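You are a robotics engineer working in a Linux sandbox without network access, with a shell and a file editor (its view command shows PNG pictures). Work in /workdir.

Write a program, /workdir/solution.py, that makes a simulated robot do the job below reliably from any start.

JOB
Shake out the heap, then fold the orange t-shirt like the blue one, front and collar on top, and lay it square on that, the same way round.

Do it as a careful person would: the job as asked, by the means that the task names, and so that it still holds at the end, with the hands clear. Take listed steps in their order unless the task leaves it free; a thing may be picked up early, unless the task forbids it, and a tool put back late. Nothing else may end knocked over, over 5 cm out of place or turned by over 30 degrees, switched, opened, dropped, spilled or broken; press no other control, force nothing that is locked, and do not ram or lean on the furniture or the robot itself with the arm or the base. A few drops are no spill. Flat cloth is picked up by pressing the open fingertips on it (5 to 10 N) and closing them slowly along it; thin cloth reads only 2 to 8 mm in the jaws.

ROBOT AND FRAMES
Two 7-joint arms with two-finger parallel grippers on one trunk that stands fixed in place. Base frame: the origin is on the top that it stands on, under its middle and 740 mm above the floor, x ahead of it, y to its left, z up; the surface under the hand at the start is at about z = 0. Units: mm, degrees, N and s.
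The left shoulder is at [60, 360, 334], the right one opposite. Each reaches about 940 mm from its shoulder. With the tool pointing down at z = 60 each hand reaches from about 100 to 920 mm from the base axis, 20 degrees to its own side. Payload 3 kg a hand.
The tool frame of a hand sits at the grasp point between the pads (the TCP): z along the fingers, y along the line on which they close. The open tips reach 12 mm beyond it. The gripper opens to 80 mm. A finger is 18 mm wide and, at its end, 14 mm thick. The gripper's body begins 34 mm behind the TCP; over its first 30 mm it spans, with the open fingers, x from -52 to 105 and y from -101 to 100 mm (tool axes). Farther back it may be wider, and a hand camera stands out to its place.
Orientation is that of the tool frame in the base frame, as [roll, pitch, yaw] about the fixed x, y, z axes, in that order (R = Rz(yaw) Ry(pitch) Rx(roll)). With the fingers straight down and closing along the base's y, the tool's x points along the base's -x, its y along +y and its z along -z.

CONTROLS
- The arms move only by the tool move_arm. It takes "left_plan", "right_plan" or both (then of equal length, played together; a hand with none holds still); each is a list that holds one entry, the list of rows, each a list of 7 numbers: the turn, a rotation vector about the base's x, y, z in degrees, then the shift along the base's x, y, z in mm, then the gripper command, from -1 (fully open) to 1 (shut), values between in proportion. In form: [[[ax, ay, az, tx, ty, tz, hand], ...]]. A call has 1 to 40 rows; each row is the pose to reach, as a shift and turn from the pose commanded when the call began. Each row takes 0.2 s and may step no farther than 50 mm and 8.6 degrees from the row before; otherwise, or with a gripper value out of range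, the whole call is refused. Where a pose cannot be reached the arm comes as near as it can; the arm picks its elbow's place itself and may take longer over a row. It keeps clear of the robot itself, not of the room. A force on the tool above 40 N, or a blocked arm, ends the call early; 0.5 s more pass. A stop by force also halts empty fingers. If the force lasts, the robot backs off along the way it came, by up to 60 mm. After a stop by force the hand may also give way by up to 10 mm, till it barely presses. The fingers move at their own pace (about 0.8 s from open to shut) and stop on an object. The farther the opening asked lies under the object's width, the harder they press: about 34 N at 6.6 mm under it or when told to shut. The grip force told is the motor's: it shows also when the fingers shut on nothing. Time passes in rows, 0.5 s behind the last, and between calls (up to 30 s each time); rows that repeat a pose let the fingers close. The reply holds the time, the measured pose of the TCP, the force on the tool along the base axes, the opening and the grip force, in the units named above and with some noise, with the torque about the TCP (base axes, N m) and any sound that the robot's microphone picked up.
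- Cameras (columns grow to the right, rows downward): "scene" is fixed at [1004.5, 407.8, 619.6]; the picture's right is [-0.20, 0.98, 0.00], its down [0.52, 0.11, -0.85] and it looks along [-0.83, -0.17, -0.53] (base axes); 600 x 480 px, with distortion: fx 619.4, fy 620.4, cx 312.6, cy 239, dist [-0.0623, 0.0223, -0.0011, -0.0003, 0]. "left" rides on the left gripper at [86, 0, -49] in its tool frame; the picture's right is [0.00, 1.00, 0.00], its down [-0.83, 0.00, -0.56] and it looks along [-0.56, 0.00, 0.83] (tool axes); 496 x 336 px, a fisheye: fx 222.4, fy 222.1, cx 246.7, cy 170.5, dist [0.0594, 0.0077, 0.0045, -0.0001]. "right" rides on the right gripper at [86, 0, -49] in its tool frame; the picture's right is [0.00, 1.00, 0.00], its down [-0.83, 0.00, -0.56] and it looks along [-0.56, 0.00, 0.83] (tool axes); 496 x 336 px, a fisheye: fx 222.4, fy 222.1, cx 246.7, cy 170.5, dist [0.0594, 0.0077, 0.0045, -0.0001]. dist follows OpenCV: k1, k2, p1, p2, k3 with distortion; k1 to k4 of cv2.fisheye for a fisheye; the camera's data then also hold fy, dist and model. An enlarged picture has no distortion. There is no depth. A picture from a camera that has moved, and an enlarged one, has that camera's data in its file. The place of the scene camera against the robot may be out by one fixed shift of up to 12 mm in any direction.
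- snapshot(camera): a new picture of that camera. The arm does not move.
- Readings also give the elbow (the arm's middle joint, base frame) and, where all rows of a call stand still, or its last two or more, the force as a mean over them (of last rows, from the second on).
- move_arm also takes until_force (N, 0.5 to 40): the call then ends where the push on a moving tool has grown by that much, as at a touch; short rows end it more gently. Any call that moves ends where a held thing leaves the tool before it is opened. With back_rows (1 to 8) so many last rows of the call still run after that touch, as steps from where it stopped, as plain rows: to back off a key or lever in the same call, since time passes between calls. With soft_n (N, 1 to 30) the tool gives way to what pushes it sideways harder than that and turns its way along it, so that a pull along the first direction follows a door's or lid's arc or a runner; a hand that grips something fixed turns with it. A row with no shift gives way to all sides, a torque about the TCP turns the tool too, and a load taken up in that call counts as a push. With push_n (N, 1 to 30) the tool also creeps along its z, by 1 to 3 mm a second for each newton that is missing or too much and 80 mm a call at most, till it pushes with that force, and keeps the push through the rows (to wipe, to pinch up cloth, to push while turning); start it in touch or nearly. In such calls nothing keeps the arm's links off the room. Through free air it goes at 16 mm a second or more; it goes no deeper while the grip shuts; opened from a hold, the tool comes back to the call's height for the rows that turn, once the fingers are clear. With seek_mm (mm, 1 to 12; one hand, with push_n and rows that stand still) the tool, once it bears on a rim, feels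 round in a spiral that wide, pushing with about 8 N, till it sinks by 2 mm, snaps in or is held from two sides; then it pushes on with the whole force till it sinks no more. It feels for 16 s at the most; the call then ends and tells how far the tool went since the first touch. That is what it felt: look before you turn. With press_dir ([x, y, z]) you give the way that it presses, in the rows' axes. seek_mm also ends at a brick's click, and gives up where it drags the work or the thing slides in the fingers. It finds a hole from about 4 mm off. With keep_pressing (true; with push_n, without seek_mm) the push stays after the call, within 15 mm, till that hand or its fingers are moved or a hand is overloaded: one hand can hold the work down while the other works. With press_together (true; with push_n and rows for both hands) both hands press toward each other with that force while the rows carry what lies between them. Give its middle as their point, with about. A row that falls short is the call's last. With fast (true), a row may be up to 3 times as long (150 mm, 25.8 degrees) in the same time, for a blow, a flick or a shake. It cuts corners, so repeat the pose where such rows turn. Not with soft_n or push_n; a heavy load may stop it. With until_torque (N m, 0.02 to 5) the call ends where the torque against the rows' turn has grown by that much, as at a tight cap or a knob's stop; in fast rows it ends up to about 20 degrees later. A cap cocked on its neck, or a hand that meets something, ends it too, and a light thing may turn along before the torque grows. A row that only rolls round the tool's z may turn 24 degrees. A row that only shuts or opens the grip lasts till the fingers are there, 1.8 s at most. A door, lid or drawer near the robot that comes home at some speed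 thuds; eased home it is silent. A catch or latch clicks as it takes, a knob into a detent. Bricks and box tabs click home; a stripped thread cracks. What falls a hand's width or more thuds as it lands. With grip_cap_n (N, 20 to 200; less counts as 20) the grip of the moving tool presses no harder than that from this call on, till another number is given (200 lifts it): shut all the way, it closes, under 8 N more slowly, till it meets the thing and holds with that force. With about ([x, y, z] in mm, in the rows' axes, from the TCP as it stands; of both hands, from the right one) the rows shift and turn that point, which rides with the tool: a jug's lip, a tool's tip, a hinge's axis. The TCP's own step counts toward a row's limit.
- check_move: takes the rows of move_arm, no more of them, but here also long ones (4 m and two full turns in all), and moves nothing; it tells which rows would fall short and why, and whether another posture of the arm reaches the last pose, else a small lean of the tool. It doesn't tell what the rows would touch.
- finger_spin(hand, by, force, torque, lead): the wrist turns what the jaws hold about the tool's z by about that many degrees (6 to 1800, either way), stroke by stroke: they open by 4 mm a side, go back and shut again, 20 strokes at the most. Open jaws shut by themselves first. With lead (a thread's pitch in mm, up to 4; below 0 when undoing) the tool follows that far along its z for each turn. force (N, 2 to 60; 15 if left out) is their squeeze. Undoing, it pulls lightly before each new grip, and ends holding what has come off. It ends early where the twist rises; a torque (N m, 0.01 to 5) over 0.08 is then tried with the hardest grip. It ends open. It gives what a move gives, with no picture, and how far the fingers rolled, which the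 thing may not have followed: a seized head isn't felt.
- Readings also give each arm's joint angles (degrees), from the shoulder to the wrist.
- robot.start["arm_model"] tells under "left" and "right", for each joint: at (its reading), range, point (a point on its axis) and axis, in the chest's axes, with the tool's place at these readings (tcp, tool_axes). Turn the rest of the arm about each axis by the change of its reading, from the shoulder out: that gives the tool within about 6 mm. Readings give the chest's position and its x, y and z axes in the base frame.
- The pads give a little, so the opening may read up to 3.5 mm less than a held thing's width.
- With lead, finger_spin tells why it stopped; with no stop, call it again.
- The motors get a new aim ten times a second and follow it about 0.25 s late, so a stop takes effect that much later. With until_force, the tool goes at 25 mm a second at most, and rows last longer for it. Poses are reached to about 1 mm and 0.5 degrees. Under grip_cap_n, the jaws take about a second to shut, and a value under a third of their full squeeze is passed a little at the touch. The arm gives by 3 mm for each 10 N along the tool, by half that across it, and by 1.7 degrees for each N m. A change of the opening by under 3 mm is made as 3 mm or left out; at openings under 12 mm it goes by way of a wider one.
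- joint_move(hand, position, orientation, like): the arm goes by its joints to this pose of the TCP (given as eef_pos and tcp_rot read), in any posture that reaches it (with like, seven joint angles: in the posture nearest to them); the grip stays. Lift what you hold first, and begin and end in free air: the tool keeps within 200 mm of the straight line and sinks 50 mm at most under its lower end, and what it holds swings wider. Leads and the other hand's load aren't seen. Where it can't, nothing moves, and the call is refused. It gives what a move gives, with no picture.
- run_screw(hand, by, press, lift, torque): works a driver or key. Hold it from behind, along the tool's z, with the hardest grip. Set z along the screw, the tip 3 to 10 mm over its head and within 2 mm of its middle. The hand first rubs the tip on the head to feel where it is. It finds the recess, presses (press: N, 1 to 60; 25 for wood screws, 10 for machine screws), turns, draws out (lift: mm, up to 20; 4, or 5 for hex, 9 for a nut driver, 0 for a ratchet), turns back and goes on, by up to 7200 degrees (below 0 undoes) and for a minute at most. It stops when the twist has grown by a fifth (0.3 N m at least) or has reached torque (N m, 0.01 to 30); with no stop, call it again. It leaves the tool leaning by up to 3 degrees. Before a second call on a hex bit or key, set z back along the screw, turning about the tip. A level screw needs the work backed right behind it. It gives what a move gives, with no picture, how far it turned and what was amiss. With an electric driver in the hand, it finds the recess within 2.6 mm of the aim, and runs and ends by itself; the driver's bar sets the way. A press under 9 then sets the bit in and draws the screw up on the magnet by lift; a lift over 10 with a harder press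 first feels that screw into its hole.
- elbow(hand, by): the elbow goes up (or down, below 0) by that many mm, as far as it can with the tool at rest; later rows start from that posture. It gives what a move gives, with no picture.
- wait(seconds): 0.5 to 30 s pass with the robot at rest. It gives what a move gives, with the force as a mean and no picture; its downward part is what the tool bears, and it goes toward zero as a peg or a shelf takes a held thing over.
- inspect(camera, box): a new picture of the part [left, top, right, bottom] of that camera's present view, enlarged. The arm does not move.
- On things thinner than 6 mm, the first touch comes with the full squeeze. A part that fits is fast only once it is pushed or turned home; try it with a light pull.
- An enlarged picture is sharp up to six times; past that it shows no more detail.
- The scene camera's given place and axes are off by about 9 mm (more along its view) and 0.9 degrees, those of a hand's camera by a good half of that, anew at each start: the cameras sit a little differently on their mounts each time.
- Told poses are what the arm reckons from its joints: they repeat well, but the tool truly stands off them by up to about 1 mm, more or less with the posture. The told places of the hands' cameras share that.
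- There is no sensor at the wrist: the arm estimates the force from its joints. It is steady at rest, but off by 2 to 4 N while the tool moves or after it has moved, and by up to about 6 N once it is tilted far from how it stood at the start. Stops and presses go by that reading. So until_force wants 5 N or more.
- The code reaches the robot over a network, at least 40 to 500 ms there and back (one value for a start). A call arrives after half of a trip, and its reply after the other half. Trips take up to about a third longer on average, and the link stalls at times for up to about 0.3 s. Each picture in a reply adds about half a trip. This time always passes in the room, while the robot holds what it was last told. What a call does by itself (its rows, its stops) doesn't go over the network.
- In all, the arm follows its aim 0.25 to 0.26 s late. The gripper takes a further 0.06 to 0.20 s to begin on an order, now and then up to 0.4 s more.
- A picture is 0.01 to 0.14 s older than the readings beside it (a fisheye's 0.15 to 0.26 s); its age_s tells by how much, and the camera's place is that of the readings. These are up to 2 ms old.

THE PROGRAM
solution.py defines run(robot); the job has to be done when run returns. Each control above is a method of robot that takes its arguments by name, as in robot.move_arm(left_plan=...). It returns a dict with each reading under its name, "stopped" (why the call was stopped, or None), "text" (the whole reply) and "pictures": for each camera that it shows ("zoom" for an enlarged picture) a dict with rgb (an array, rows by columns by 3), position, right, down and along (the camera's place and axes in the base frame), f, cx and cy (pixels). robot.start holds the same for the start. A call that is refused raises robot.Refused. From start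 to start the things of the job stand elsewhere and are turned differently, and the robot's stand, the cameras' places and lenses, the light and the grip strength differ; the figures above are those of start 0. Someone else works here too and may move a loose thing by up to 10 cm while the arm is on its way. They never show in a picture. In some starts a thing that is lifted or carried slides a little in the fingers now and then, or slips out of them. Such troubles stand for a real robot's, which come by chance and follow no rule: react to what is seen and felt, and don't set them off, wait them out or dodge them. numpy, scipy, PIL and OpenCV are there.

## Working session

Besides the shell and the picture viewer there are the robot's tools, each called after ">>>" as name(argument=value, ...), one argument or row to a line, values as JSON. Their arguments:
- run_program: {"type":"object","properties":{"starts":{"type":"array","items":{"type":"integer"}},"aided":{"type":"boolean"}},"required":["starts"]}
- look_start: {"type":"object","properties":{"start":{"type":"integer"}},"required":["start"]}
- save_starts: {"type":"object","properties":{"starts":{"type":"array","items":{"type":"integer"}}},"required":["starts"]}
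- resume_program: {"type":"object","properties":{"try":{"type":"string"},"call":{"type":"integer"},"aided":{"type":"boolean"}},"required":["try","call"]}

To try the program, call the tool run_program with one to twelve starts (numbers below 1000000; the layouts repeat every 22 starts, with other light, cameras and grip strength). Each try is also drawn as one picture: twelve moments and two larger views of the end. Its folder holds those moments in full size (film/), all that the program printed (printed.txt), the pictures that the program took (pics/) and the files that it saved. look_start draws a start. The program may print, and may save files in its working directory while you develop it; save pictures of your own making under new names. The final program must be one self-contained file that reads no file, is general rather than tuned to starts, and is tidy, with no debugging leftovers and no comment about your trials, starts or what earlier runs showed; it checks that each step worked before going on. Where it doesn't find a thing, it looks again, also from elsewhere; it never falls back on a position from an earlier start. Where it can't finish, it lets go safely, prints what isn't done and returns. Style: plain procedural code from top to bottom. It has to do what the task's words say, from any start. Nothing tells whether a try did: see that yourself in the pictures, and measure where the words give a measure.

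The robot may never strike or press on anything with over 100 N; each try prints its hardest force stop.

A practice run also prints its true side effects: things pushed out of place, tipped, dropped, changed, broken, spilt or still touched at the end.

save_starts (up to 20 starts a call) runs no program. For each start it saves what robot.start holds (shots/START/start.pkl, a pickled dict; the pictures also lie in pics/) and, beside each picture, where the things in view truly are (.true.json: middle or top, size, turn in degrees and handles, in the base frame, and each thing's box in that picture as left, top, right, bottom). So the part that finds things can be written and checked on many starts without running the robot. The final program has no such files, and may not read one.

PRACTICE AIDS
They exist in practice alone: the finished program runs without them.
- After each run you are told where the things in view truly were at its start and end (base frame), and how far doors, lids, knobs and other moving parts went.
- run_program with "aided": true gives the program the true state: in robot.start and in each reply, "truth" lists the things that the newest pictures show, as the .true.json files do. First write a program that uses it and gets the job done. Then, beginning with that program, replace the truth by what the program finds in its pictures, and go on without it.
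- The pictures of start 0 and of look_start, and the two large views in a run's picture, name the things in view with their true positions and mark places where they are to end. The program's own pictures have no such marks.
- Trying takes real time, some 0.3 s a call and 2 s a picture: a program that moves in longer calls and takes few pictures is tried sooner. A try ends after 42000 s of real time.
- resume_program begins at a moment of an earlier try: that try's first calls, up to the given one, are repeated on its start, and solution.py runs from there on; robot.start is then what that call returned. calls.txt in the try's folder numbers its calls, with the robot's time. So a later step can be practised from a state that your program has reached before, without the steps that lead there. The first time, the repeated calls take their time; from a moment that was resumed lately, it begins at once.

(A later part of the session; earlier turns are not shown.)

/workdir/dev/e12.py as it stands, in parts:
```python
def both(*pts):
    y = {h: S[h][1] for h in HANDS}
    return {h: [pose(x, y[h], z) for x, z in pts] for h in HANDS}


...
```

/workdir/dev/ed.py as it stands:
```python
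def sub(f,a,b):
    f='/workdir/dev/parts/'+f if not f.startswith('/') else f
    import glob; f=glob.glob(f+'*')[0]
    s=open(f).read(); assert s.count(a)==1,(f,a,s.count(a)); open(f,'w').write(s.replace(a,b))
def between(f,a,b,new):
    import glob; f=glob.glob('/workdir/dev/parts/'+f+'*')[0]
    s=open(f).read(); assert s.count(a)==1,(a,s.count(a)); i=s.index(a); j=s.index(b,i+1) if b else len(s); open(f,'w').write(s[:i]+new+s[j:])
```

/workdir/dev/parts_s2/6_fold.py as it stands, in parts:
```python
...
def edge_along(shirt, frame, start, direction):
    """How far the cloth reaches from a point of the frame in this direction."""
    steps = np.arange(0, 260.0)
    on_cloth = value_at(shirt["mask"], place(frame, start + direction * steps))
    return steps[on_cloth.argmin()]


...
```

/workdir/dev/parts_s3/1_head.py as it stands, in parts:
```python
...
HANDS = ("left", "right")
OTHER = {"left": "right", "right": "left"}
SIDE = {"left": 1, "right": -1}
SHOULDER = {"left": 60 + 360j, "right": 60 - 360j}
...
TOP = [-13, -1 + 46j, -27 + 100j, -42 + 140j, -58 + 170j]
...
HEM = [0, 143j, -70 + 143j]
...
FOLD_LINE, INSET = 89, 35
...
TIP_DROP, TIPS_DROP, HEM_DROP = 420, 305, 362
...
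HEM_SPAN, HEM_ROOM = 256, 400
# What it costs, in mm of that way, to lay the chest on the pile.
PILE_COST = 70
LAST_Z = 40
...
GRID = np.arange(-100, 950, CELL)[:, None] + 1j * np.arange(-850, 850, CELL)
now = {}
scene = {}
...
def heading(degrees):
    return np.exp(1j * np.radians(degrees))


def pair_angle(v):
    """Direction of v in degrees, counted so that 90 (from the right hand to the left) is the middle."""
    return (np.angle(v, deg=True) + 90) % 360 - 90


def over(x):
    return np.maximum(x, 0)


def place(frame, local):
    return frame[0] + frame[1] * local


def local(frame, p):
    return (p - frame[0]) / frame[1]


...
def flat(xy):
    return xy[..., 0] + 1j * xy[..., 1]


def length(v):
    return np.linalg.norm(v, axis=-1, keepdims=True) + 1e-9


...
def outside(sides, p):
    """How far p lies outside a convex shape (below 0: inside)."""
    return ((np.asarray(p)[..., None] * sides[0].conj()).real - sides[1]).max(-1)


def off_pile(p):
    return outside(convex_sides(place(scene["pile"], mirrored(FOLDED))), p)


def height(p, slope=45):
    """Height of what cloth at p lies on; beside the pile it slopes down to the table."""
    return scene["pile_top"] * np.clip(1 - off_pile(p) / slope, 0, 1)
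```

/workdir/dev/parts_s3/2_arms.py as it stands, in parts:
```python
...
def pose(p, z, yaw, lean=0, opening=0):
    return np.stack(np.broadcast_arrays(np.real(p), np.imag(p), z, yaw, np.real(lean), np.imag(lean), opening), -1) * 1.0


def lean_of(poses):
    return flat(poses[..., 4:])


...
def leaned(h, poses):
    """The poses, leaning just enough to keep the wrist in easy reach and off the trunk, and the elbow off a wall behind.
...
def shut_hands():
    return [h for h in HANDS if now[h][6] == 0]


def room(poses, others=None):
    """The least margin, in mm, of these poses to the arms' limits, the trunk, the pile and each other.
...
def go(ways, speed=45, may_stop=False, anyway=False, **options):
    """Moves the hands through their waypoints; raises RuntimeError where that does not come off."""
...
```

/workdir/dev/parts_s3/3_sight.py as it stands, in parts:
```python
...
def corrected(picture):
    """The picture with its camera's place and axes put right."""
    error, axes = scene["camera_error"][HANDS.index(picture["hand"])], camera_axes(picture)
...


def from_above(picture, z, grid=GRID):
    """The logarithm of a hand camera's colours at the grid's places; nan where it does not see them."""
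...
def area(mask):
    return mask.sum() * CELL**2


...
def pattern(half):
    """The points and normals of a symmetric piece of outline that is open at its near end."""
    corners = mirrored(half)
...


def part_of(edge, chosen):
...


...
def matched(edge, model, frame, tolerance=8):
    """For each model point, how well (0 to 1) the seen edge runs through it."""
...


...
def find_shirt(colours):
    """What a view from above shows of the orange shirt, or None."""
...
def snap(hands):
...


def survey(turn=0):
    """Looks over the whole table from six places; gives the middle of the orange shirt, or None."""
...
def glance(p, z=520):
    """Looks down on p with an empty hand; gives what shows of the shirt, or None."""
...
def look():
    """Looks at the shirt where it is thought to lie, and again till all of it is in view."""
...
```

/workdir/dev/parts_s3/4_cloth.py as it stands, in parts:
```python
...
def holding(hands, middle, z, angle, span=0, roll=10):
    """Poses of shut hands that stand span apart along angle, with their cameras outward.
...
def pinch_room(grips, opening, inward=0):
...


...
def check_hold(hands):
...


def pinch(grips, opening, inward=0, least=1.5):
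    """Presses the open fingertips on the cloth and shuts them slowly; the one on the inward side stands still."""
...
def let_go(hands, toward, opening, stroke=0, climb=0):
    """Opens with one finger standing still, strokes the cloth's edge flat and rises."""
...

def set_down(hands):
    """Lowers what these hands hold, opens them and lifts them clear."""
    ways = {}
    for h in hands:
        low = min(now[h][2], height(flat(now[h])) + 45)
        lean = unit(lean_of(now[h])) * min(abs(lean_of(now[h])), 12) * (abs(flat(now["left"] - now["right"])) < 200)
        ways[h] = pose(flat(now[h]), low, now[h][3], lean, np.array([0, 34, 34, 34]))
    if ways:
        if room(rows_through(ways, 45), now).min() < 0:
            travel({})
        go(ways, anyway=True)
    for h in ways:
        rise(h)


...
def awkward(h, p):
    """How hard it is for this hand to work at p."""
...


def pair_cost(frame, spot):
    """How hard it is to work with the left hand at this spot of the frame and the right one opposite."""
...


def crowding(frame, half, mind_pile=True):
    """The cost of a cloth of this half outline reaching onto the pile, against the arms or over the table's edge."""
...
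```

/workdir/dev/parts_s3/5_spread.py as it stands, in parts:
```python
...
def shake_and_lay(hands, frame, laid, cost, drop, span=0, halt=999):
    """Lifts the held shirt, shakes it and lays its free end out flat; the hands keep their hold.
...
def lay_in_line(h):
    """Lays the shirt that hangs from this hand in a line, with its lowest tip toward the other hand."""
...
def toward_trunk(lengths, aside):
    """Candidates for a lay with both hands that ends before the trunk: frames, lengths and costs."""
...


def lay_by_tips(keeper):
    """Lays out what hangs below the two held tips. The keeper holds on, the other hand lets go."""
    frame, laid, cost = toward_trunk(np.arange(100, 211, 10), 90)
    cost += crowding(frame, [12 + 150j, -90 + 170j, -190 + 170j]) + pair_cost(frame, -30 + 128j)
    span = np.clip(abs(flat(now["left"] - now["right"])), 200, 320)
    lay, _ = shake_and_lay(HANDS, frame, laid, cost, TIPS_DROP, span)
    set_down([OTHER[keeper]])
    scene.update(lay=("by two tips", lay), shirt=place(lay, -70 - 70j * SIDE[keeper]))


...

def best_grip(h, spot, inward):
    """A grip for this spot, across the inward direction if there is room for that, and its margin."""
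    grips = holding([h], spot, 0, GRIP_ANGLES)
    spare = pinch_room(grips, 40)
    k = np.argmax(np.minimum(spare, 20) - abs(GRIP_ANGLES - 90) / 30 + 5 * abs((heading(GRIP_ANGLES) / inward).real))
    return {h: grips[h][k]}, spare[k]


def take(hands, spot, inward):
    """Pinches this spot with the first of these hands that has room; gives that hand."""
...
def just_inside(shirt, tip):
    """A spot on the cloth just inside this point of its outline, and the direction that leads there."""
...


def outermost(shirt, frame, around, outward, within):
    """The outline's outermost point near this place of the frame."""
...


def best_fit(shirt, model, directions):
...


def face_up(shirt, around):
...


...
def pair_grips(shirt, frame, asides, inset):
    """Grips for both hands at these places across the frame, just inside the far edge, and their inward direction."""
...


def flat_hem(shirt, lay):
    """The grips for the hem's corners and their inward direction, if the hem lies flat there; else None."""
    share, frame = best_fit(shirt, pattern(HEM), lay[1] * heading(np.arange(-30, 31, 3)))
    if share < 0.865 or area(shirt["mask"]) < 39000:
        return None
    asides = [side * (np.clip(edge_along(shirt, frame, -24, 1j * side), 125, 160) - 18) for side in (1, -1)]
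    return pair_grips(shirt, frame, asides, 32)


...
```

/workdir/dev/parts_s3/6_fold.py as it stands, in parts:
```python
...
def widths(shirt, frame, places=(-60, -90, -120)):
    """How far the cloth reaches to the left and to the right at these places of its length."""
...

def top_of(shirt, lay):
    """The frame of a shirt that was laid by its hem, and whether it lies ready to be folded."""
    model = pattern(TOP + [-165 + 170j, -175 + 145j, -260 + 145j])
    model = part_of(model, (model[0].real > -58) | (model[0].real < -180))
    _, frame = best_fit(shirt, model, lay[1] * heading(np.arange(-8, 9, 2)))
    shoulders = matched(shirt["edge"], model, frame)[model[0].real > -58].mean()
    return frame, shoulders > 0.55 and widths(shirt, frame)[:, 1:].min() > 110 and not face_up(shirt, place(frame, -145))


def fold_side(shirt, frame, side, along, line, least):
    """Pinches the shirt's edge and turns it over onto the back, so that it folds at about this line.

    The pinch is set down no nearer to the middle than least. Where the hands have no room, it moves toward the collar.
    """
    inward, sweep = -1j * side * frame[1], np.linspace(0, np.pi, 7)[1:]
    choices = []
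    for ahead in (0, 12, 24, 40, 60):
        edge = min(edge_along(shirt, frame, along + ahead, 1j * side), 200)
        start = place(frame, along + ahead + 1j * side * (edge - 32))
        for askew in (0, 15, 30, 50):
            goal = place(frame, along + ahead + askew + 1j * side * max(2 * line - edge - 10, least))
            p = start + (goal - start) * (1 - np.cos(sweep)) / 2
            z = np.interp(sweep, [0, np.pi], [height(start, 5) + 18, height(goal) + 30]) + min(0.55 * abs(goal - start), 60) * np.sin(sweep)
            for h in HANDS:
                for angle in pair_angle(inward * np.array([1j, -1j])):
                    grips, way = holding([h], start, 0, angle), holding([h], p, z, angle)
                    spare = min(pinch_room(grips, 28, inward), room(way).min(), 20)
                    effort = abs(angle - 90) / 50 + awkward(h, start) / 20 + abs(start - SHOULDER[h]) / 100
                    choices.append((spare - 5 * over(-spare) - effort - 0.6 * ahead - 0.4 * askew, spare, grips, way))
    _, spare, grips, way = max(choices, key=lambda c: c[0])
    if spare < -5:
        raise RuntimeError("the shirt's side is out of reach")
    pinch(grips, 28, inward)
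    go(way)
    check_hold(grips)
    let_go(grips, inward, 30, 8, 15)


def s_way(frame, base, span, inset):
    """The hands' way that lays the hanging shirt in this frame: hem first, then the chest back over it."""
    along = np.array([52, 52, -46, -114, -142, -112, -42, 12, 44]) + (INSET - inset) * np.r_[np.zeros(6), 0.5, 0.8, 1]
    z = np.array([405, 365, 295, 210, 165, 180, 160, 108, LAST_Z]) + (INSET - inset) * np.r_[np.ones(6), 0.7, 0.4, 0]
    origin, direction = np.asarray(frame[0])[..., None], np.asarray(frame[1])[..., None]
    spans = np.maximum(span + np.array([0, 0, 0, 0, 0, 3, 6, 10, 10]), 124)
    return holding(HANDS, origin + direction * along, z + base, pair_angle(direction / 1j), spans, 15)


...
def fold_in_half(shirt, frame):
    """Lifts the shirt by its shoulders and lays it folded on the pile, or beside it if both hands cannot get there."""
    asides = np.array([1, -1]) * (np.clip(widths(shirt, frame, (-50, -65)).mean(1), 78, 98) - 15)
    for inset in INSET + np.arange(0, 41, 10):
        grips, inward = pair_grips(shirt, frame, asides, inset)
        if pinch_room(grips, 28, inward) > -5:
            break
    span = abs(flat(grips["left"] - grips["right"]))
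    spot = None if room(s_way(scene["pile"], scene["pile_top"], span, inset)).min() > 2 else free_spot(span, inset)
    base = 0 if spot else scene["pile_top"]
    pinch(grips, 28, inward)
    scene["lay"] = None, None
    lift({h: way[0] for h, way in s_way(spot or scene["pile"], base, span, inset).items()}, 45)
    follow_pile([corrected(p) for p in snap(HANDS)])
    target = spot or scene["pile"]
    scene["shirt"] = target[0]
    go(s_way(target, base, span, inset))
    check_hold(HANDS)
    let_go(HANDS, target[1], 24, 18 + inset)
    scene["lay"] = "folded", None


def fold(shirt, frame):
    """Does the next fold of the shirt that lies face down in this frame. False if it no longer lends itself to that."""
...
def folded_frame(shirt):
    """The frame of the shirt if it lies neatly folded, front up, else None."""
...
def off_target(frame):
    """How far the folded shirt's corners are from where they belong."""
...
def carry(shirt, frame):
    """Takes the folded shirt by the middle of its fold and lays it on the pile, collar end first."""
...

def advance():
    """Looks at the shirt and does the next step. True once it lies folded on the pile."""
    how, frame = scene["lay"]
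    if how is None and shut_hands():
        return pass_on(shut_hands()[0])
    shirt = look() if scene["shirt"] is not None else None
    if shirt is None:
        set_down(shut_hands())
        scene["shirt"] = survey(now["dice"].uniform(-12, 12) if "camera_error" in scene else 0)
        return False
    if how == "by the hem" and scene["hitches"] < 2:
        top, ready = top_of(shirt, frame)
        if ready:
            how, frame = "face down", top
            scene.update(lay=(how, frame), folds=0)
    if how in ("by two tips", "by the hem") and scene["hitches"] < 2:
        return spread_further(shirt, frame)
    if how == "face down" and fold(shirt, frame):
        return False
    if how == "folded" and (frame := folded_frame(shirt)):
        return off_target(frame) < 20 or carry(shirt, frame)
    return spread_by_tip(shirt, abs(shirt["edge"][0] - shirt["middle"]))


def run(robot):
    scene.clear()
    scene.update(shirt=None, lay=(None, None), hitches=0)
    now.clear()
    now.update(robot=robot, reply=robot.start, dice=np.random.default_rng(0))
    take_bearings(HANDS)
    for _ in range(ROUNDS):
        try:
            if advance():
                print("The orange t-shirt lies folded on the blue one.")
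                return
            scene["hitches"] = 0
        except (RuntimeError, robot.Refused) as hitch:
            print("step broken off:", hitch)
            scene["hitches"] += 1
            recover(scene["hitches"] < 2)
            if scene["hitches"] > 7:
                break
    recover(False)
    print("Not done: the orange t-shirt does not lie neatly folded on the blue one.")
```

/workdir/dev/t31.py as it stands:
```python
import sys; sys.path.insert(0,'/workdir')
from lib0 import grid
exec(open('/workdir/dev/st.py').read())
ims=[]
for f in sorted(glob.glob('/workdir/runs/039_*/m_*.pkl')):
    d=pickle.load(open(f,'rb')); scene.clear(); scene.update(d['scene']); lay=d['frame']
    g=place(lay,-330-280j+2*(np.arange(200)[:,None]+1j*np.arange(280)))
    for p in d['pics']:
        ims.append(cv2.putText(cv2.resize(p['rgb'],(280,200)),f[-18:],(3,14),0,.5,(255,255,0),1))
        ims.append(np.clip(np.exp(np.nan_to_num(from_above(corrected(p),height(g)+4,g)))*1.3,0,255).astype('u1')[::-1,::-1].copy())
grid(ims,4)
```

View /tmp/m.png

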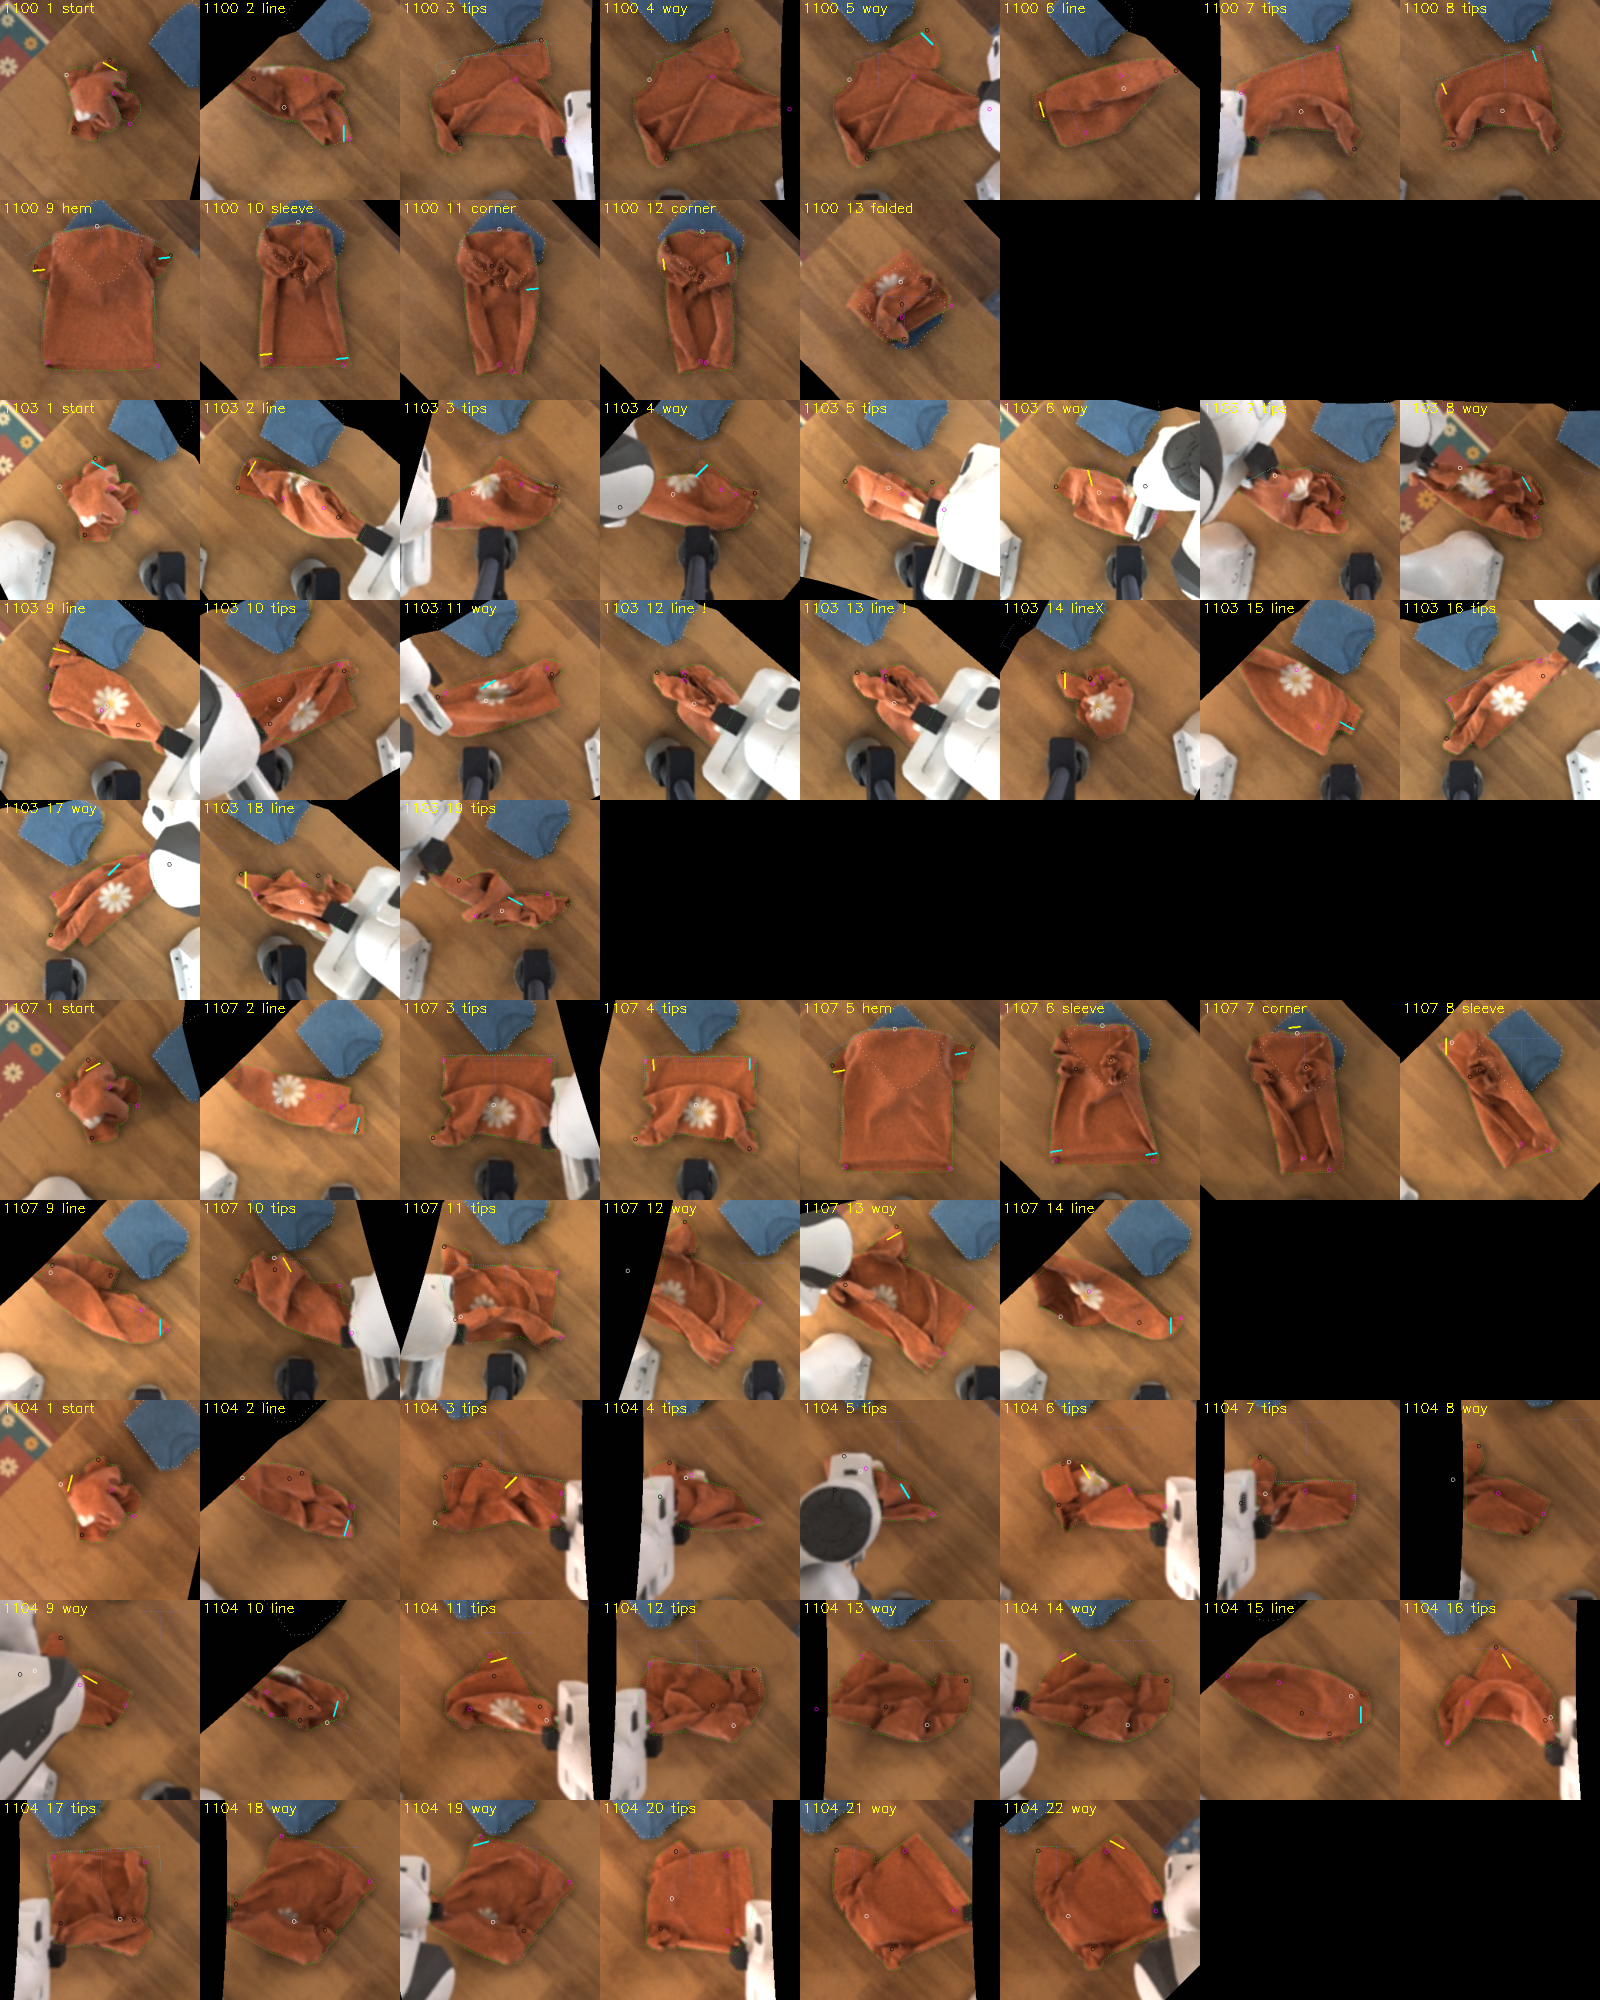

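```bash
cd /workdir && python3 dev/t31.py; python3 dev/t7.py 70 2>&1 | tail -24
```

```text
0 pile (534-1j) neck (570+0j) 0 laid 400 end (170+0j) cost 111 rank 0 ON off [-55. -28. -31.  88.  79.] 0.4s
1 pile (186-559j) neck (510-243j) -23 laid 400 end (140-90j) cost 123 rank 10  off [363. 426. 285. 514. 172.] 0.2s
2 pile (313-495j) neck (636+50j) 30 laid 400 end (290-150j) cost 9 rank 0  off [519. 498. 472. 525. 394.] 0.2s
3 pile (393+16j) neck (435+15j) 0 laid 325 end (110+15j) cost 234 rank 1 ON off [-43. -25. -28.  57.  85.] 0.2s
4 pile (626+109j) neck (498-223j) -45 laid 400 end (215+60j) cost 62 rank 30  off [252. 172. 296.  53. 400.] 0.2s
5 pile (513-10j) neck (552-22j) -7 laid 400 end (155+30j) cost 129 rank 1 ON off [-46. -37. -24.  80.  87.] 0.2s
6 pile (512-5j) neck (540+0j) 0 laid 400 end (140+0j) cost 129 rank 1 ON off [-59. -28. -34.  80.  85.] 0.2s
7 pile (431+0j) neck (480+0j) 0 laid 370 end (110+0j) cost 196 rank 2 ON off [-46. -29. -21.  82.  80.] 0.2s
8 pile (543+169j) neck (439+84j) 15 laid 325 end (125+0j) cost 135 rank 26  off [ 38.  57. 108. 138. 217.] 0.3s
9 pile (420+41j) neck (465+30j) 0 laid 355 end (110+30j) cost 248 rank 29 ON off [-49. -30.  -4.  89.  88.] 0.2s
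10 pile (581+296j) neck (690-45j) 0 laid 400 end (290-45j) cost 2 rank 0  off [248. 168. 310.  70. 419.] 0.2s
11 pile (602+98j) neck (492+33j) 7 laid 370 end (125-15j) cost 96 rank 90  off [ 26.  47. 101. 153. 215.] 0.3s
12 pile (415+56j) neck (462+61j) 7 laid 355 end (110+15j) cost 209 rank 0 ON off [-45. -30. -23.  79.  80.] 0.2s
14 pile (488-22j) neck (537-37j) -7 laid 400 end (140+15j) cost 145 rank 1 ON off [-35. -31. -21.  61.  83.] 0.2s
15 pile (463+74j) neck (507+97j) 7 laid 400 end (110+45j) cost 198 rank 4 ON off [-45. -11. -31. 109.  63.] 0.2s
17 pile (365-537j) neck (591-155j) -30 laid 400 end (245+45j) cost 10 rank 1  off [346. 405. 267. 487. 162.] 0.2s
19 pile (525-6j) neck (570+0j) 0 laid 400 end (170+0j) cost 120 rank 1 ON off [-49. -23. -32.  81.  71.] 0.2s
```

View /tmp/m.png

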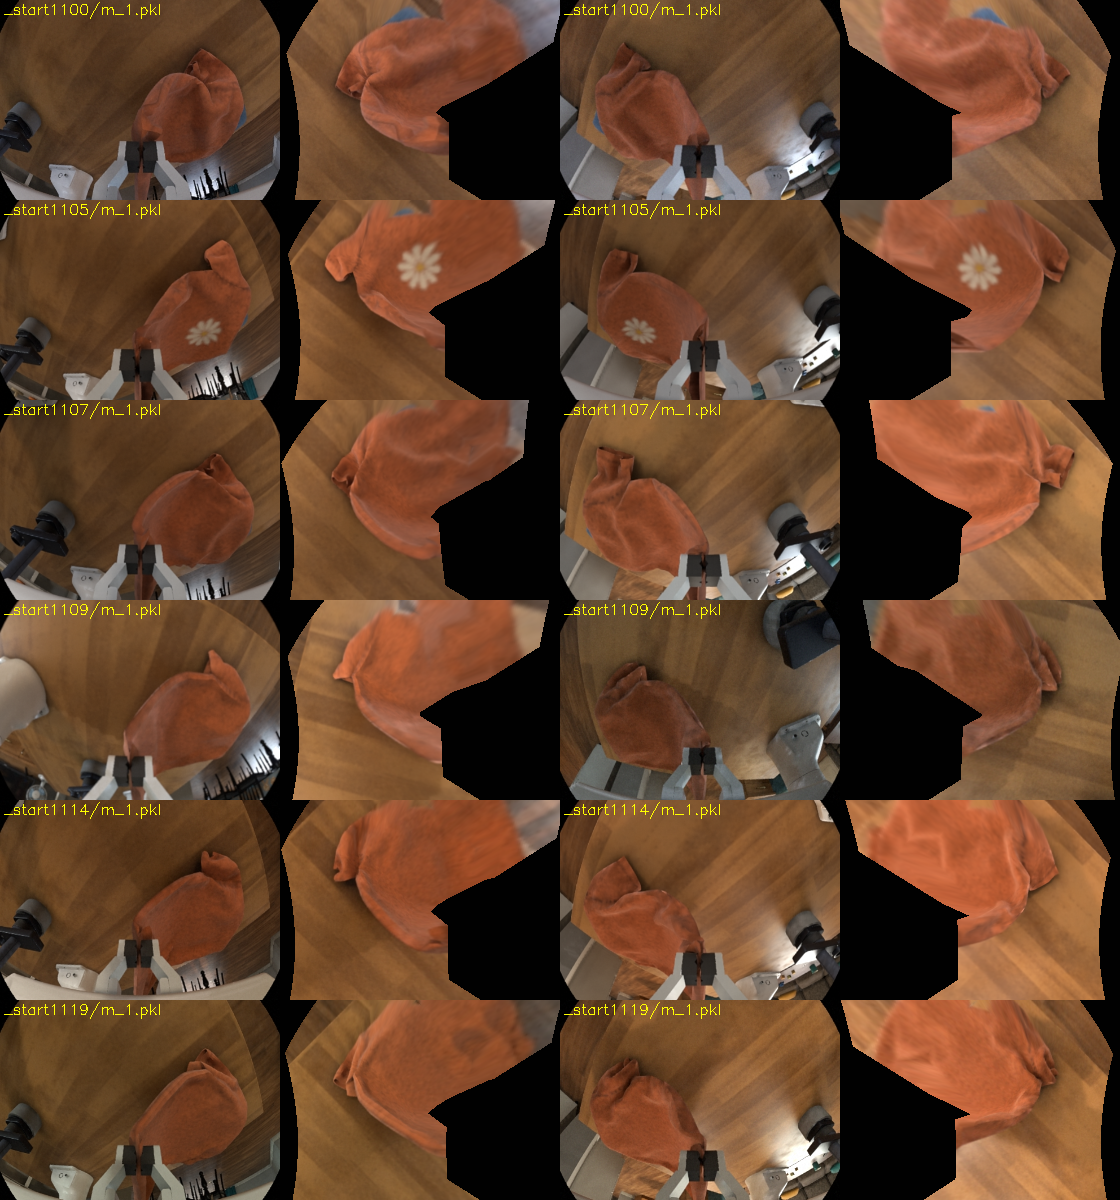

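```bash
cd /workdir && cat > /tmp/e1.py <<'EOF'
exec(open('/workdir/dev/ed.py').read())
between('5_','def lay_by_tips(keeper):','def best_grip(h, spot','''def lay_by_tips():
    """Lays out what hangs below the two held tips; gives the frame of that and what the hands see of it."""
    frame, laid, cost = toward_trunk(np.array([165]), 90)
    cost += crowding(frame, [-30, 12 + 100j, 12 + 150j, -90 + 170j, -190 + 170j]) + pair_cost(frame, -30 + 128j)
    span = np.clip(length(now["left"][:3] - now["right"][:3])[0], 200, 320)
    lay, laid = shake_and_lay(HANDS, frame, laid, cost, TIPS_DROP, span)
    left, right = (from_above(corrected(p), height(GRID) + 4) for p in snap(HANDS))
    colours = np.where(local(lay, GRID)[..., None].imag > 0, left, right)
    colours[local(lay, GRID).real < 25 - laid] = np.nan
    return lay, find_shirt(colours)


def hem_lays():
    """Candidates for a lay by the hem: frames, lengths, costs and drops. If need be, the chest lies on the pile."""
    frame, laid, cost = toward_trunk(np.arange(HEM_ROOM - 135, HEM_ROOM + 1, 15), 150)
    half = [-55, 8 + 72j, -35 + 195j, -90 + 230j, -170 + 195j, -250 + 145j]
    cost += pair_cost(frame, -45 + 72j)
    for pinched, weight in ((-102 + 160j, 1), (-102 - 160j, 1), (55 - laid + 105j, 0.1), (55 - laid - 105j, 0.1)):
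        cost += weight * np.minimum(*(awkward(h, place(frame, pinched)) for h in HANDS))
    beside = crowding(frame, half) + 1.3 * over(30 - off_pile(frame[0]))
    upon = crowding(frame, half, False) + PILE_COST
    for side in (1j, -1j):
        shoulder, sleeve = (off_pile(place(frame, PILE_SLIDE + spot)) for spot in (-41 + 72 * side, -100 + 125 * side))
        upon += 2 * over(22 + shoulder) + 0.4 * over(34 + shoulder) + 2 * over(26 - sleeve)
    return frame, laid, cost + np.minimum(beside, upon), HEM_DROP + scene["pile_top"] * (upon < beside)


def lay_by_hem(grips, inward):
    """Takes the hem's corners and lays the whole shirt out with its collar away from the robot."""
    pinch(grips, 28, inward)
    lay, laid = shake_and_lay(HANDS, *hem_lays(), HEM_SPAN, 220)
    taut = HEM_DROP - 22 - 0.7 * height(place(lay, -35), 5)
    back = min(laid - 12, taut)
    ends = holding(HANDS, place(lay, -np.array([back, laid])), 30, pair_angle(1j * lay[1]), HEM_SPAN)
    for h, (end, last) in ends.items():
        lean = lean_of(leaned(h, last))
        ends[h] = pose(flat(end), 20 + 0.42 * abs(lean), end[3], lean)
    go(ends)
    let_go(HANDS, -lay[1], 24, min(laid - 12 - back, 48))
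    scene["lay"] = "by the hem", lay


''')
between('5_','def flat_hem(shirt, lay):',None,'''def hem_fit(shirt, lay):
    return best_fit(shirt, pattern(HEM), lay[1] * heading(np.arange(-36, 37, 3)))


def flat_hem(shirt, lay):
    """The grips for the hem's corners and their inward direction, if the hem lies flat there; else None."""
    share, frame = hem_fit(shirt, lay)
    if share < 0.8 or area(shirt["mask"]) < 39000:
        return None
    asides = [side * (np.clip(edge_along(shirt, frame, -24, 1j * side), 125, 160) - 18) for side in (1, -1)]
    grips, inward = pair_grips(shirt, frame, asides, 32)
    return (grips, inward) if pinch_room(grips, 28, inward) > -3 else None


def nearest_first(spot):
    return sorted(HANDS, key=lambda h: awkward(h, spot) + abs(spot - SHOULDER[h]) / 20)


def take_tip(shirt, merit):
    """Takes the shirt by the point of its outline with the most merit, if that is a sound place to pinch."""
    points, normals = shirt["edge"]
    inside = points - 24 * normals
    unsound = over(outside(scene["table"], points) + 30) + 3 * over(40 - abs(off_pile(inside) - 5))
    unsound += np.minimum(*(awkward(h, inside) for h in HANDS))
    luck = now["dice"].uniform(0, 1 + 40 * scene["hitches"], len(points))
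    spot, inward = just_inside(shirt, points[np.argmax(merit - unsound + luck)])
    take(nearest_first(spot), spot, inward)


def take_sleeve(shirt, frame, crosswise):
    """Takes the shirt that lies in this frame by a sleeve. Taken crosswise, it will come to lie the other side up."""
    choices = []
    for h in HANDS:
        side = 1j * SIDE[h] * (-1 if crosswise else 1)
        spot, inward = just_inside(shirt, outermost(shirt, frame, -120 + 185 * side, side, 70))
        choices.append((min(best_grip(h, spot, inward)[1], 20) + abs(local(frame, spot).imag) / 5, h, spot, inward))
    _, h, spot, inward = max(choices, key=lambda c: c[0])
    take([h], spot, inward)


def pass_on(h):
    """Lays out the shirt that hangs from this hand and takes its lowest tip. If both then hold a tip, goes on with both."""
    line = lay_in_line(h)
    shirt = glance(line[0])
    if shirt is None:
        raise RuntimeError("the shirt is out of sight")
    tip = outermost(shirt, line, -80, 1, 220)
    spot, inward = just_inside(shirt, tip)
    if local(line, tip).real > -15 and best_grip(OTHER[h], spot, inward)[1] > 0:
        return spread(take([OTHER[h]], spot, inward))
    set_down([h])
    take(nearest_first(spot), spot, inward)


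def spread(newest):
    """Trades the two held tips for the corners that hang lowest, till the hem lies flat before the hands."""
    for trades in range(4):
        lay, shirt = lay_by_tips()
        if shirt is None:
            break
        if hem_fit(shirt, lay)[0] > 0.75:
            set_down(HANDS)
            return scene.update(lay=("by two tips", lay))
        points = local(lay, shirt["edge"][0])
        corner = np.argmax(points.real + 0.55 * abs(points.imag) - 9 * over(-115 - points.real))
        h = HANDS[int(points[corner].imag < 0)]
        spot, inward = just_inside(shirt, shirt["edge"][0][corner])
        if trades == 3 or best_grip(h, spot, inward)[1] <= 0:
            break
        set_down([h])
        newest = take([h], spot, inward)
    set_down([OTHER[newest]])


''')
sub('1_','''# What it costs, in mm of that way, to lay the chest on the pile.
PILE_COST = 70''','''# What it costs, in mm of that way, to lay the chest on the pile, and how much farther it then comes to lie.
PILE_COST, PILE_SLIDE = 70, 22''')
sub('4_','''def set_down(hands):''','''def set_down(hands):''')
between('6_','def top_of(shirt, lay):','def s_way(','''def top_of(shirt, lay):
    """The frame of a shirt that was laid by its hem, and whether it lies flat."""
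    model = pattern(TOP + [-165 + 170j, -175 + 143j, -330 + 143j])
    model = part_of(model, (abs(model[0].imag) < 110) | (model[0].real < -180))
    _, frame = best_fit(shirt, model, lay[1] * heading(np.arange(-6, 7, 2)))
    shoulders = matched(shirt["edge"], model, frame)[model[0].real > -58].mean()
    return frame, shoulders > 0.55 and widths(shirt, frame)[:, 1:].min() > 110


def fold_side(shirt, frame, side, along, line, least):
    """Pinches the shirt's edge and turns it over onto the back, so that it folds at about this line.

    The pinch is set down no nearer to the middle than least. Where the hands have no room, it moves along the edge.
    """
    inward, sweep = -1j * side * frame[1], np.linspace(0, np.pi, 7)[1:]
    choices = [(-1e9, -1e9)]
    for ahead in (0, -12, -24, -36) if along > -140 else (0, 12, 24, 40, 60):
        edge = min(edge_along(shirt, frame, along + ahead, 1j * side), 200)
        start = place(frame, along + ahead + 1j * side * (edge - 32))
        for askew in (0, 15, 30, 50) if edge > line + 10 else ():
            goal = place(frame, along + max(ahead, 1.4 * ahead * (ahead < 0) + ahead * (ahead > 0)) + askew + 1j * side * max(2 * line - edge - 10, least))
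            p = start + (goal - start) * (1 - np.cos(sweep)) / 2
            z = np.interp(sweep, [0, np.pi], [height(start, 5) + 18, height(goal) + 30]) + min(0.55 * abs(goal - start), 60) * np.sin(sweep)
            for h in HANDS:
                for angle in pair_angle(inward * np.array([1j, -1j])):
                    grips, way = holding([h], start, 0, angle), holding([h], p, z, angle)
                    spare = min(pinch_room(grips, 28, inward), room(way).min(), 20)
                    effort = abs(angle - 90) / 50 + awkward(h, start) / 20 + abs(start - SHOULDER[h]) / 100
                    choices.append((spare - 5 * over(-spare) - effort - 0.6 * abs(ahead) - 0.4 * askew, spare, grips, way))
    best = max(choices, key=lambda c: c[0])
    if best[1] < -5:
        raise RuntimeError("the shirt's side is out of reach")
    grips, way = best[2:]
    pinch(grips, 28, inward)
    go(way)
    check_hold(grips)
    let_go(grips, inward, 30, 8, 15)


''')
sub('6_','along + max(ahead, 1.4 * ahead * (ahead < 0) + ahead * (ahead > 0)) + askew','along + min(ahead, 1.4 * ahead) + askew')
sub('6_','''    asides = np.array([1, -1]) * (np.clip(widths(shirt, frame, (-50, -65)).mean(1), 78, 98) - 15)
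    for inset in INSET + np.arange(0, 41, 10):
        grips, inward = pair_grips(shirt, frame, asides, inset)
        if pinch_room(grips, 28, inward) > -5:
            break
''','''    asides, inset = [], INSET
    for side, width in zip((1, -1), np.clip(widths(shirt, frame, (-50, -65)).mean(1), 78, 98)):
        tried = np.arange(width - 15, 60, -2)
        brink = over(21 - abs(off_pile(place(frame, -41 + 1j * side * tried)) - 5))
        asides.append(side * tried[np.argmax(tried - 5 * brink)])
    grips, inward = pair_grips(shirt, frame, asides, inset)
''')
between('6_','def advance():','def run(robot):','''def advance():
    """Does the next step: with the shirt in a hand, or else after a look at it. True once it lies folded on the pile."""
    if shut_hands():
        return pass_on(shut_hands()[0])
    shirt = look() if scene["shirt"] is not None else None
    if shirt is None:
        scene["shirt"] = survey(now["dice"].uniform(-12, 12) if "camera_error" in scene else 0)
        return False
    how, frame = scene["lay"] if scene["hitches"] < 3 else (None, None)
    if how == "by two tips" and (grips := flat_hem(shirt, frame)):
        return lay_by_hem(*grips)
    if how == "by the hem":
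        frame, lies_flat = top_of(shirt, frame)
        if face_up(shirt, place(frame, -145)) or not lies_flat:
            return take_sleeve(shirt, frame, face_up(shirt, place(frame, -145)))
        how = "face down"
        scene.update(lay=(how, frame), folds=0)
    if how == "face down" and fold(shirt, frame):
        return False
    if how == "folded" and (frame := folded_frame(shirt)):
        return off_target(frame) < 20 or carry(shirt, frame)
    take_tip(shirt, abs(shirt["edge"][0] - shirt["middle"]))


''')
EOF
python3 /tmp/e1.py && grep -n "inset\|INSET" dev/parts/6_fold.py
```

```text
47:def s_way(frame, base, span, inset):
49:    along = np.array([52, 52, -46, -114, -142, -112, -42, 12, 44]) + (INSET - inset) * np.r_[np.zeros(6), 0.5, 0.8, 1]
50:    z = np.array([405, 365, 295, 210, 165, 180, 160, 108, LAST_Z]) + (INSET - inset) * np.r_[np.ones(6), 0.7, 0.4, 0]
56:def free_spot(span, inset):
63:    k = cheapest(cost, lambda k: room(s_way((spot[k], direction[k]), 0, span, inset)).min(-1))
69:    asides, inset = [], INSET
74:    grips, inward = pair_grips(shirt, frame, asides, inset)
76:    spot = None if room(s_way(scene["pile"], scene["pile_top"], span, inset)).min() > 2 else free_spot(span, inset)
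80:    lift({h: way[0] for h, way in s_way(spot or scene["pile"], base, span, inset).items()}, 45)
84:    go(s_way(target, base, span, inset))
86:    let_go(HANDS, target[1], 24, 18 + inset)
```

```bash
cd /workdir && cat dev/parts/6_fold.py | sed -n 1,125p; grep -n "^def " dev/parts/5_spread.py; cat dev/var.py dev/once.py
```

```text
# ---------------------------------------------------------------- folding

def widths(shirt, frame, places=(-60, -90, -120)):
    """How far the cloth reaches to the left and to the right at these places of its length."""
    return np.array([[edge_along(shirt, frame, t, 1j * side) for t in places] for side in (1, -1)])


def top_of(shirt, lay):
    """The frame of a shirt that was laid by its hem, and whether it lies flat."""
    model = pattern(TOP + [-165 + 170j, -175 + 143j, -330 + 143j])
    model = part_of(model, (abs(model[0].imag) < 110) | (model[0].real < -180))
    _, frame = best_fit(shirt, model, lay[1] * heading(np.arange(-6, 7, 2)))
    shoulders = matched(shirt["edge"], model, frame)[model[0].real > -58].mean()
    return frame, shoulders > 0.55 and widths(shirt, frame)[:, 1:].min() > 110


def fold_side(shirt, frame, side, along, line, least):
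    """Pinches the shirt's edge and turns it over onto the back, so that it folds at about this line.

    The pinch is set down no nearer to the middle than least. Where the hands have no room, it moves along the edge.
    """
    inward, sweep = -1j * side * frame[1], np.linspace(0, np.pi, 7)[1:]
    choices = [(-1e9, -1e9)]
    for ahead in (0, -12, -24, -36) if along > -140 else (0, 12, 24, 40, 60):
        edge = min(edge_along(shirt, frame, along + ahead, 1j * side), 200)
        start = place(frame, along + ahead + 1j * side * (edge - 32))
        for askew in (0, 15, 30, 50) if edge > line + 10 else ():
            goal = place(frame, along + min(ahead, 1.4 * ahead) + askew + 1j * side * max(2 * line - edge - 10, least))
            p = start + (goal - start) * (1 - np.cos(sweep)) / 2
            z = np.interp(sweep, [0, np.pi], [height(start, 5) + 18, height(goal) + 30]) + min(0.55 * abs(goal - start), 60) * np.sin(sweep)
            for h in HANDS:
                for angle in pair_angle(inward * np.array([1j, -1j])):
                    grips, way = holding([h], start, 0, angle), holding([h], p, z, angle)
                    spare = min(pinch_room(grips, 28, inward), room(way).min(), 20)
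                    effort = abs(angle - 90) / 50 + awkward(h, start) / 20 + abs(start - SHOULDER[h]) / 100
                    choices.append((spare - 5 * over(-spare) - effort - 0.6 * abs(ahead) - 0.4 * askew, spare, grips, way))
    best = max(choices, key=lambda c: c[0])
    if best[1] < -5:
        raise RuntimeError("the shirt's side is out of reach")
    grips, way = best[2:]
    pinch(grips, 28, inward)
    go(way)
    check_hold(grips)
    let_go(grips, inward, 30, 8, 15)


def s_way(frame, base, span, inset):
    """The hands' way that lays the hanging shirt in this frame: hem first, then the chest back over it."""
    along = np.array([52, 52, -46, -114, -142, -112, -42, 12, 44]) + (INSET - inset) * np.r_[np.zeros(6), 0.5, 0.8, 1]
    z = np.array([405, 365, 295, 210, 165, 180, 160, 108, LAST_Z]) + (INSET - inset) * np.r_[np.ones(6), 0.7, 0.4, 0]
    origin, direction = np.asarray(frame[0])[..., None], np.asarray(frame[1])[..., None]
    spans = np.maximum(span + np.array([0, 0, 0, 0, 0, 3, 6, 10, 10]), 124)
    return holding(HANDS, origin + direction * along, z + base, pair_angle(direction / 1j), spans, 15)


def free_spot(span, inset):
    """A frame on the bare table where the folded shirt can be laid and be fetched by one hand."""
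    spot, direction, _ = spots(np.arange(200, 601, 20), np.arange(-400, 401, 20), 180 + np.arange(-45, 46, 15))
    carrier = min(HANDS, key=lambda h: abs(scene["pile"][0] - SHOULDER[h]))
    frame = (spot, direction)
    cost = crowding(frame, [130 + 110j, -130 + 110j]) + 2 * awkward(carrier, place(frame, -60))
    cost += sum(pair_cost((spot, -direction), t + 72j) for t in (140, -110)) + abs(direction - scene["pile"][1]) * 20
    k = cheapest(cost, lambda k: room(s_way((spot[k], direction[k]), 0, span, inset)).min(-1))
    return spot[k], direction[k]


def fold_in_half(shirt, frame):
    """Lifts the shirt by its shoulders and lays it folded on the pile, or beside it if both hands cannot get there."""
    asides, inset = [], INSET
    for side, width in zip((1, -1), np.clip(widths(shirt, frame, (-50, -65)).mean(1), 78, 98)):
        tried = np.arange(width - 15, 60, -2)
        brink = over(21 - abs(off_pile(place(frame, -41 + 1j * side * tried)) - 5))
        asides.append(side * tried[np.argmax(tried - 5 * brink)])
    grips, inward = pair_grips(shirt, frame, asides, inset)
    span = abs(flat(grips["left"] - grips["right"]))
    spot = None if room(s_way(scene["pile"], scene["pile_top"], span, inset)).min() > 2 else free_spot(span, inset)
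    base = 0 if spot else scene["pile_top"]
    pinch(grips, 28, inward)
    scene["lay"] = None, None
    lift({h: way[0] for h, way in s_way(spot or scene["pile"], base, span, inset).items()}, 45)
    follow_pile([corrected(p) for p in snap(HANDS)])
    target = spot or scene["pile"]
    scene["shirt"] = target[0]
    go(s_way(target, base, span, inset))
    check_hold(HANDS)
    let_go(HANDS, target[1], 24, 18 + inset)
    scene["lay"] = "folded", None


def fold(shirt, frame):
    """Does the next fold of the shirt that lies face down in this frame. False if it no longer lends itself to that."""
    collar = pattern(TOP)
    in_place = matched(shirt["edge"], collar, frame)[abs(collar[0].imag) < 70].mean() > 0.4
    upper, lower = np.arange(-60, -131, -10), np.arange(-170, -150 - edge_along(shirt, frame, -150, -1), -5)
    sleeves, hem = widths(shirt, frame, upper), widths(shirt, frame, lower)
    scene["folds"] += 1
    if not in_place or sleeves.min() < 62 or lower.size < 4 or scene["folds"] > 6:
        return False
    limit = FOLD_LINE + 8 + 4 * scene["folds"]
    if sleeves.max() > limit + 20:
        steps = [(side, np.clip(upper[reach.argmax()] - 8, -100, -78), FOLD_LINE, 8)
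                 for side, reach in zip((1, -1), sleeves) if reach.max() > limit + 20]
    elif hem.max() > limit - 4:
        steps = [(side, lower[reach.argmax()] + 8, FOLD_LINE - 8, 22) for side, reach in zip((1, -1), hem) if reach.max() > limit - 4]
    else:
        steps = [(side, upper[reach.argmax()], FOLD_LINE, 8) for side, reach in zip((1, -1), sleeves) if reach.max() > limit]
    for step in steps:
        fold_side(shirt, frame, *step)
    if not steps:
        fold_in_half(shirt, frame)
    return True


def folded_frame(shirt):
    """The frame of the shirt if it lies neatly folded, front up, else None."""
    if not face_up(shirt, shirt["middle"]) or not 0.7 < area(shirt["mask"]) / 32000 < 1.4:
        return None
    points = shirt["edge"][0]
    turn = heading(cv2.minAreaRect(np.c_[points.real, points.imag].astype("f4"))[2]) * 1j ** np.arange(4)
    direction = turn[np.argmax(((shirt["middle"] - shirt["print"].mean()) / turn).real)]
    q = points / direction
    low, high = (np.percentile(q.real, k) + 1j * np.percentile(q.imag, k) for k in (2, 98))
    frame, size = ((low + high) / 2 * direction, direction), high - low
    filled = area(shirt["mask"]) / (size.real * size.imag)
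    print_at = local(frame, shirt["print"].mean())
3:def shake_and_lay(hands, frame, laid, cost, drop, span=0, halt=999):
30:def lay_in_line(h):
40:def toward_trunk(lengths, aside):
46:def lay_by_tips():
58:def hem_lays():
73:def lay_by_hem(grips, inward):
88:def best_grip(h, spot, inward):
96:def take(hands, spot, inward):
106:def just_inside(shirt, tip):
112:def outermost(shirt, frame, around, outward, within):
118:def best_fit(shirt, model, directions):
123:def face_up(shirt, around):
127:def edge_along(shirt, frame, start, direction):
134:def pair_grips(shirt, frame, asides, inset):
140:def hem_fit(shirt, lay):
144:def flat_hem(shirt, lay):
154:def nearest_first(spot):
158:def take_tip(shirt, merit):
169:def take_sleeve(shirt, frame, crosswise):
180:def pass_on(h):
194:def spread(newest):
def _variant(r, *a):
    v = {"LAST_Z": 34 if int(abs(scene["pile"][0]) * 1000) % 2 else 40}
    globals().update(v); say("   variant", v)
_wrap("survey", _variant)
# practice only: stop after so many folds
FOLDS_WANTED = 1
_wrap("fold_in_half", lambda *a: _V.update(folds=_V.get("folds", 0) + 1))
def _enough(*a):
    if _V.get("folds", 0) >= FOLDS_WANTED: raise SystemExit
_wrap("spread_by_tip", None, _enough)
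```

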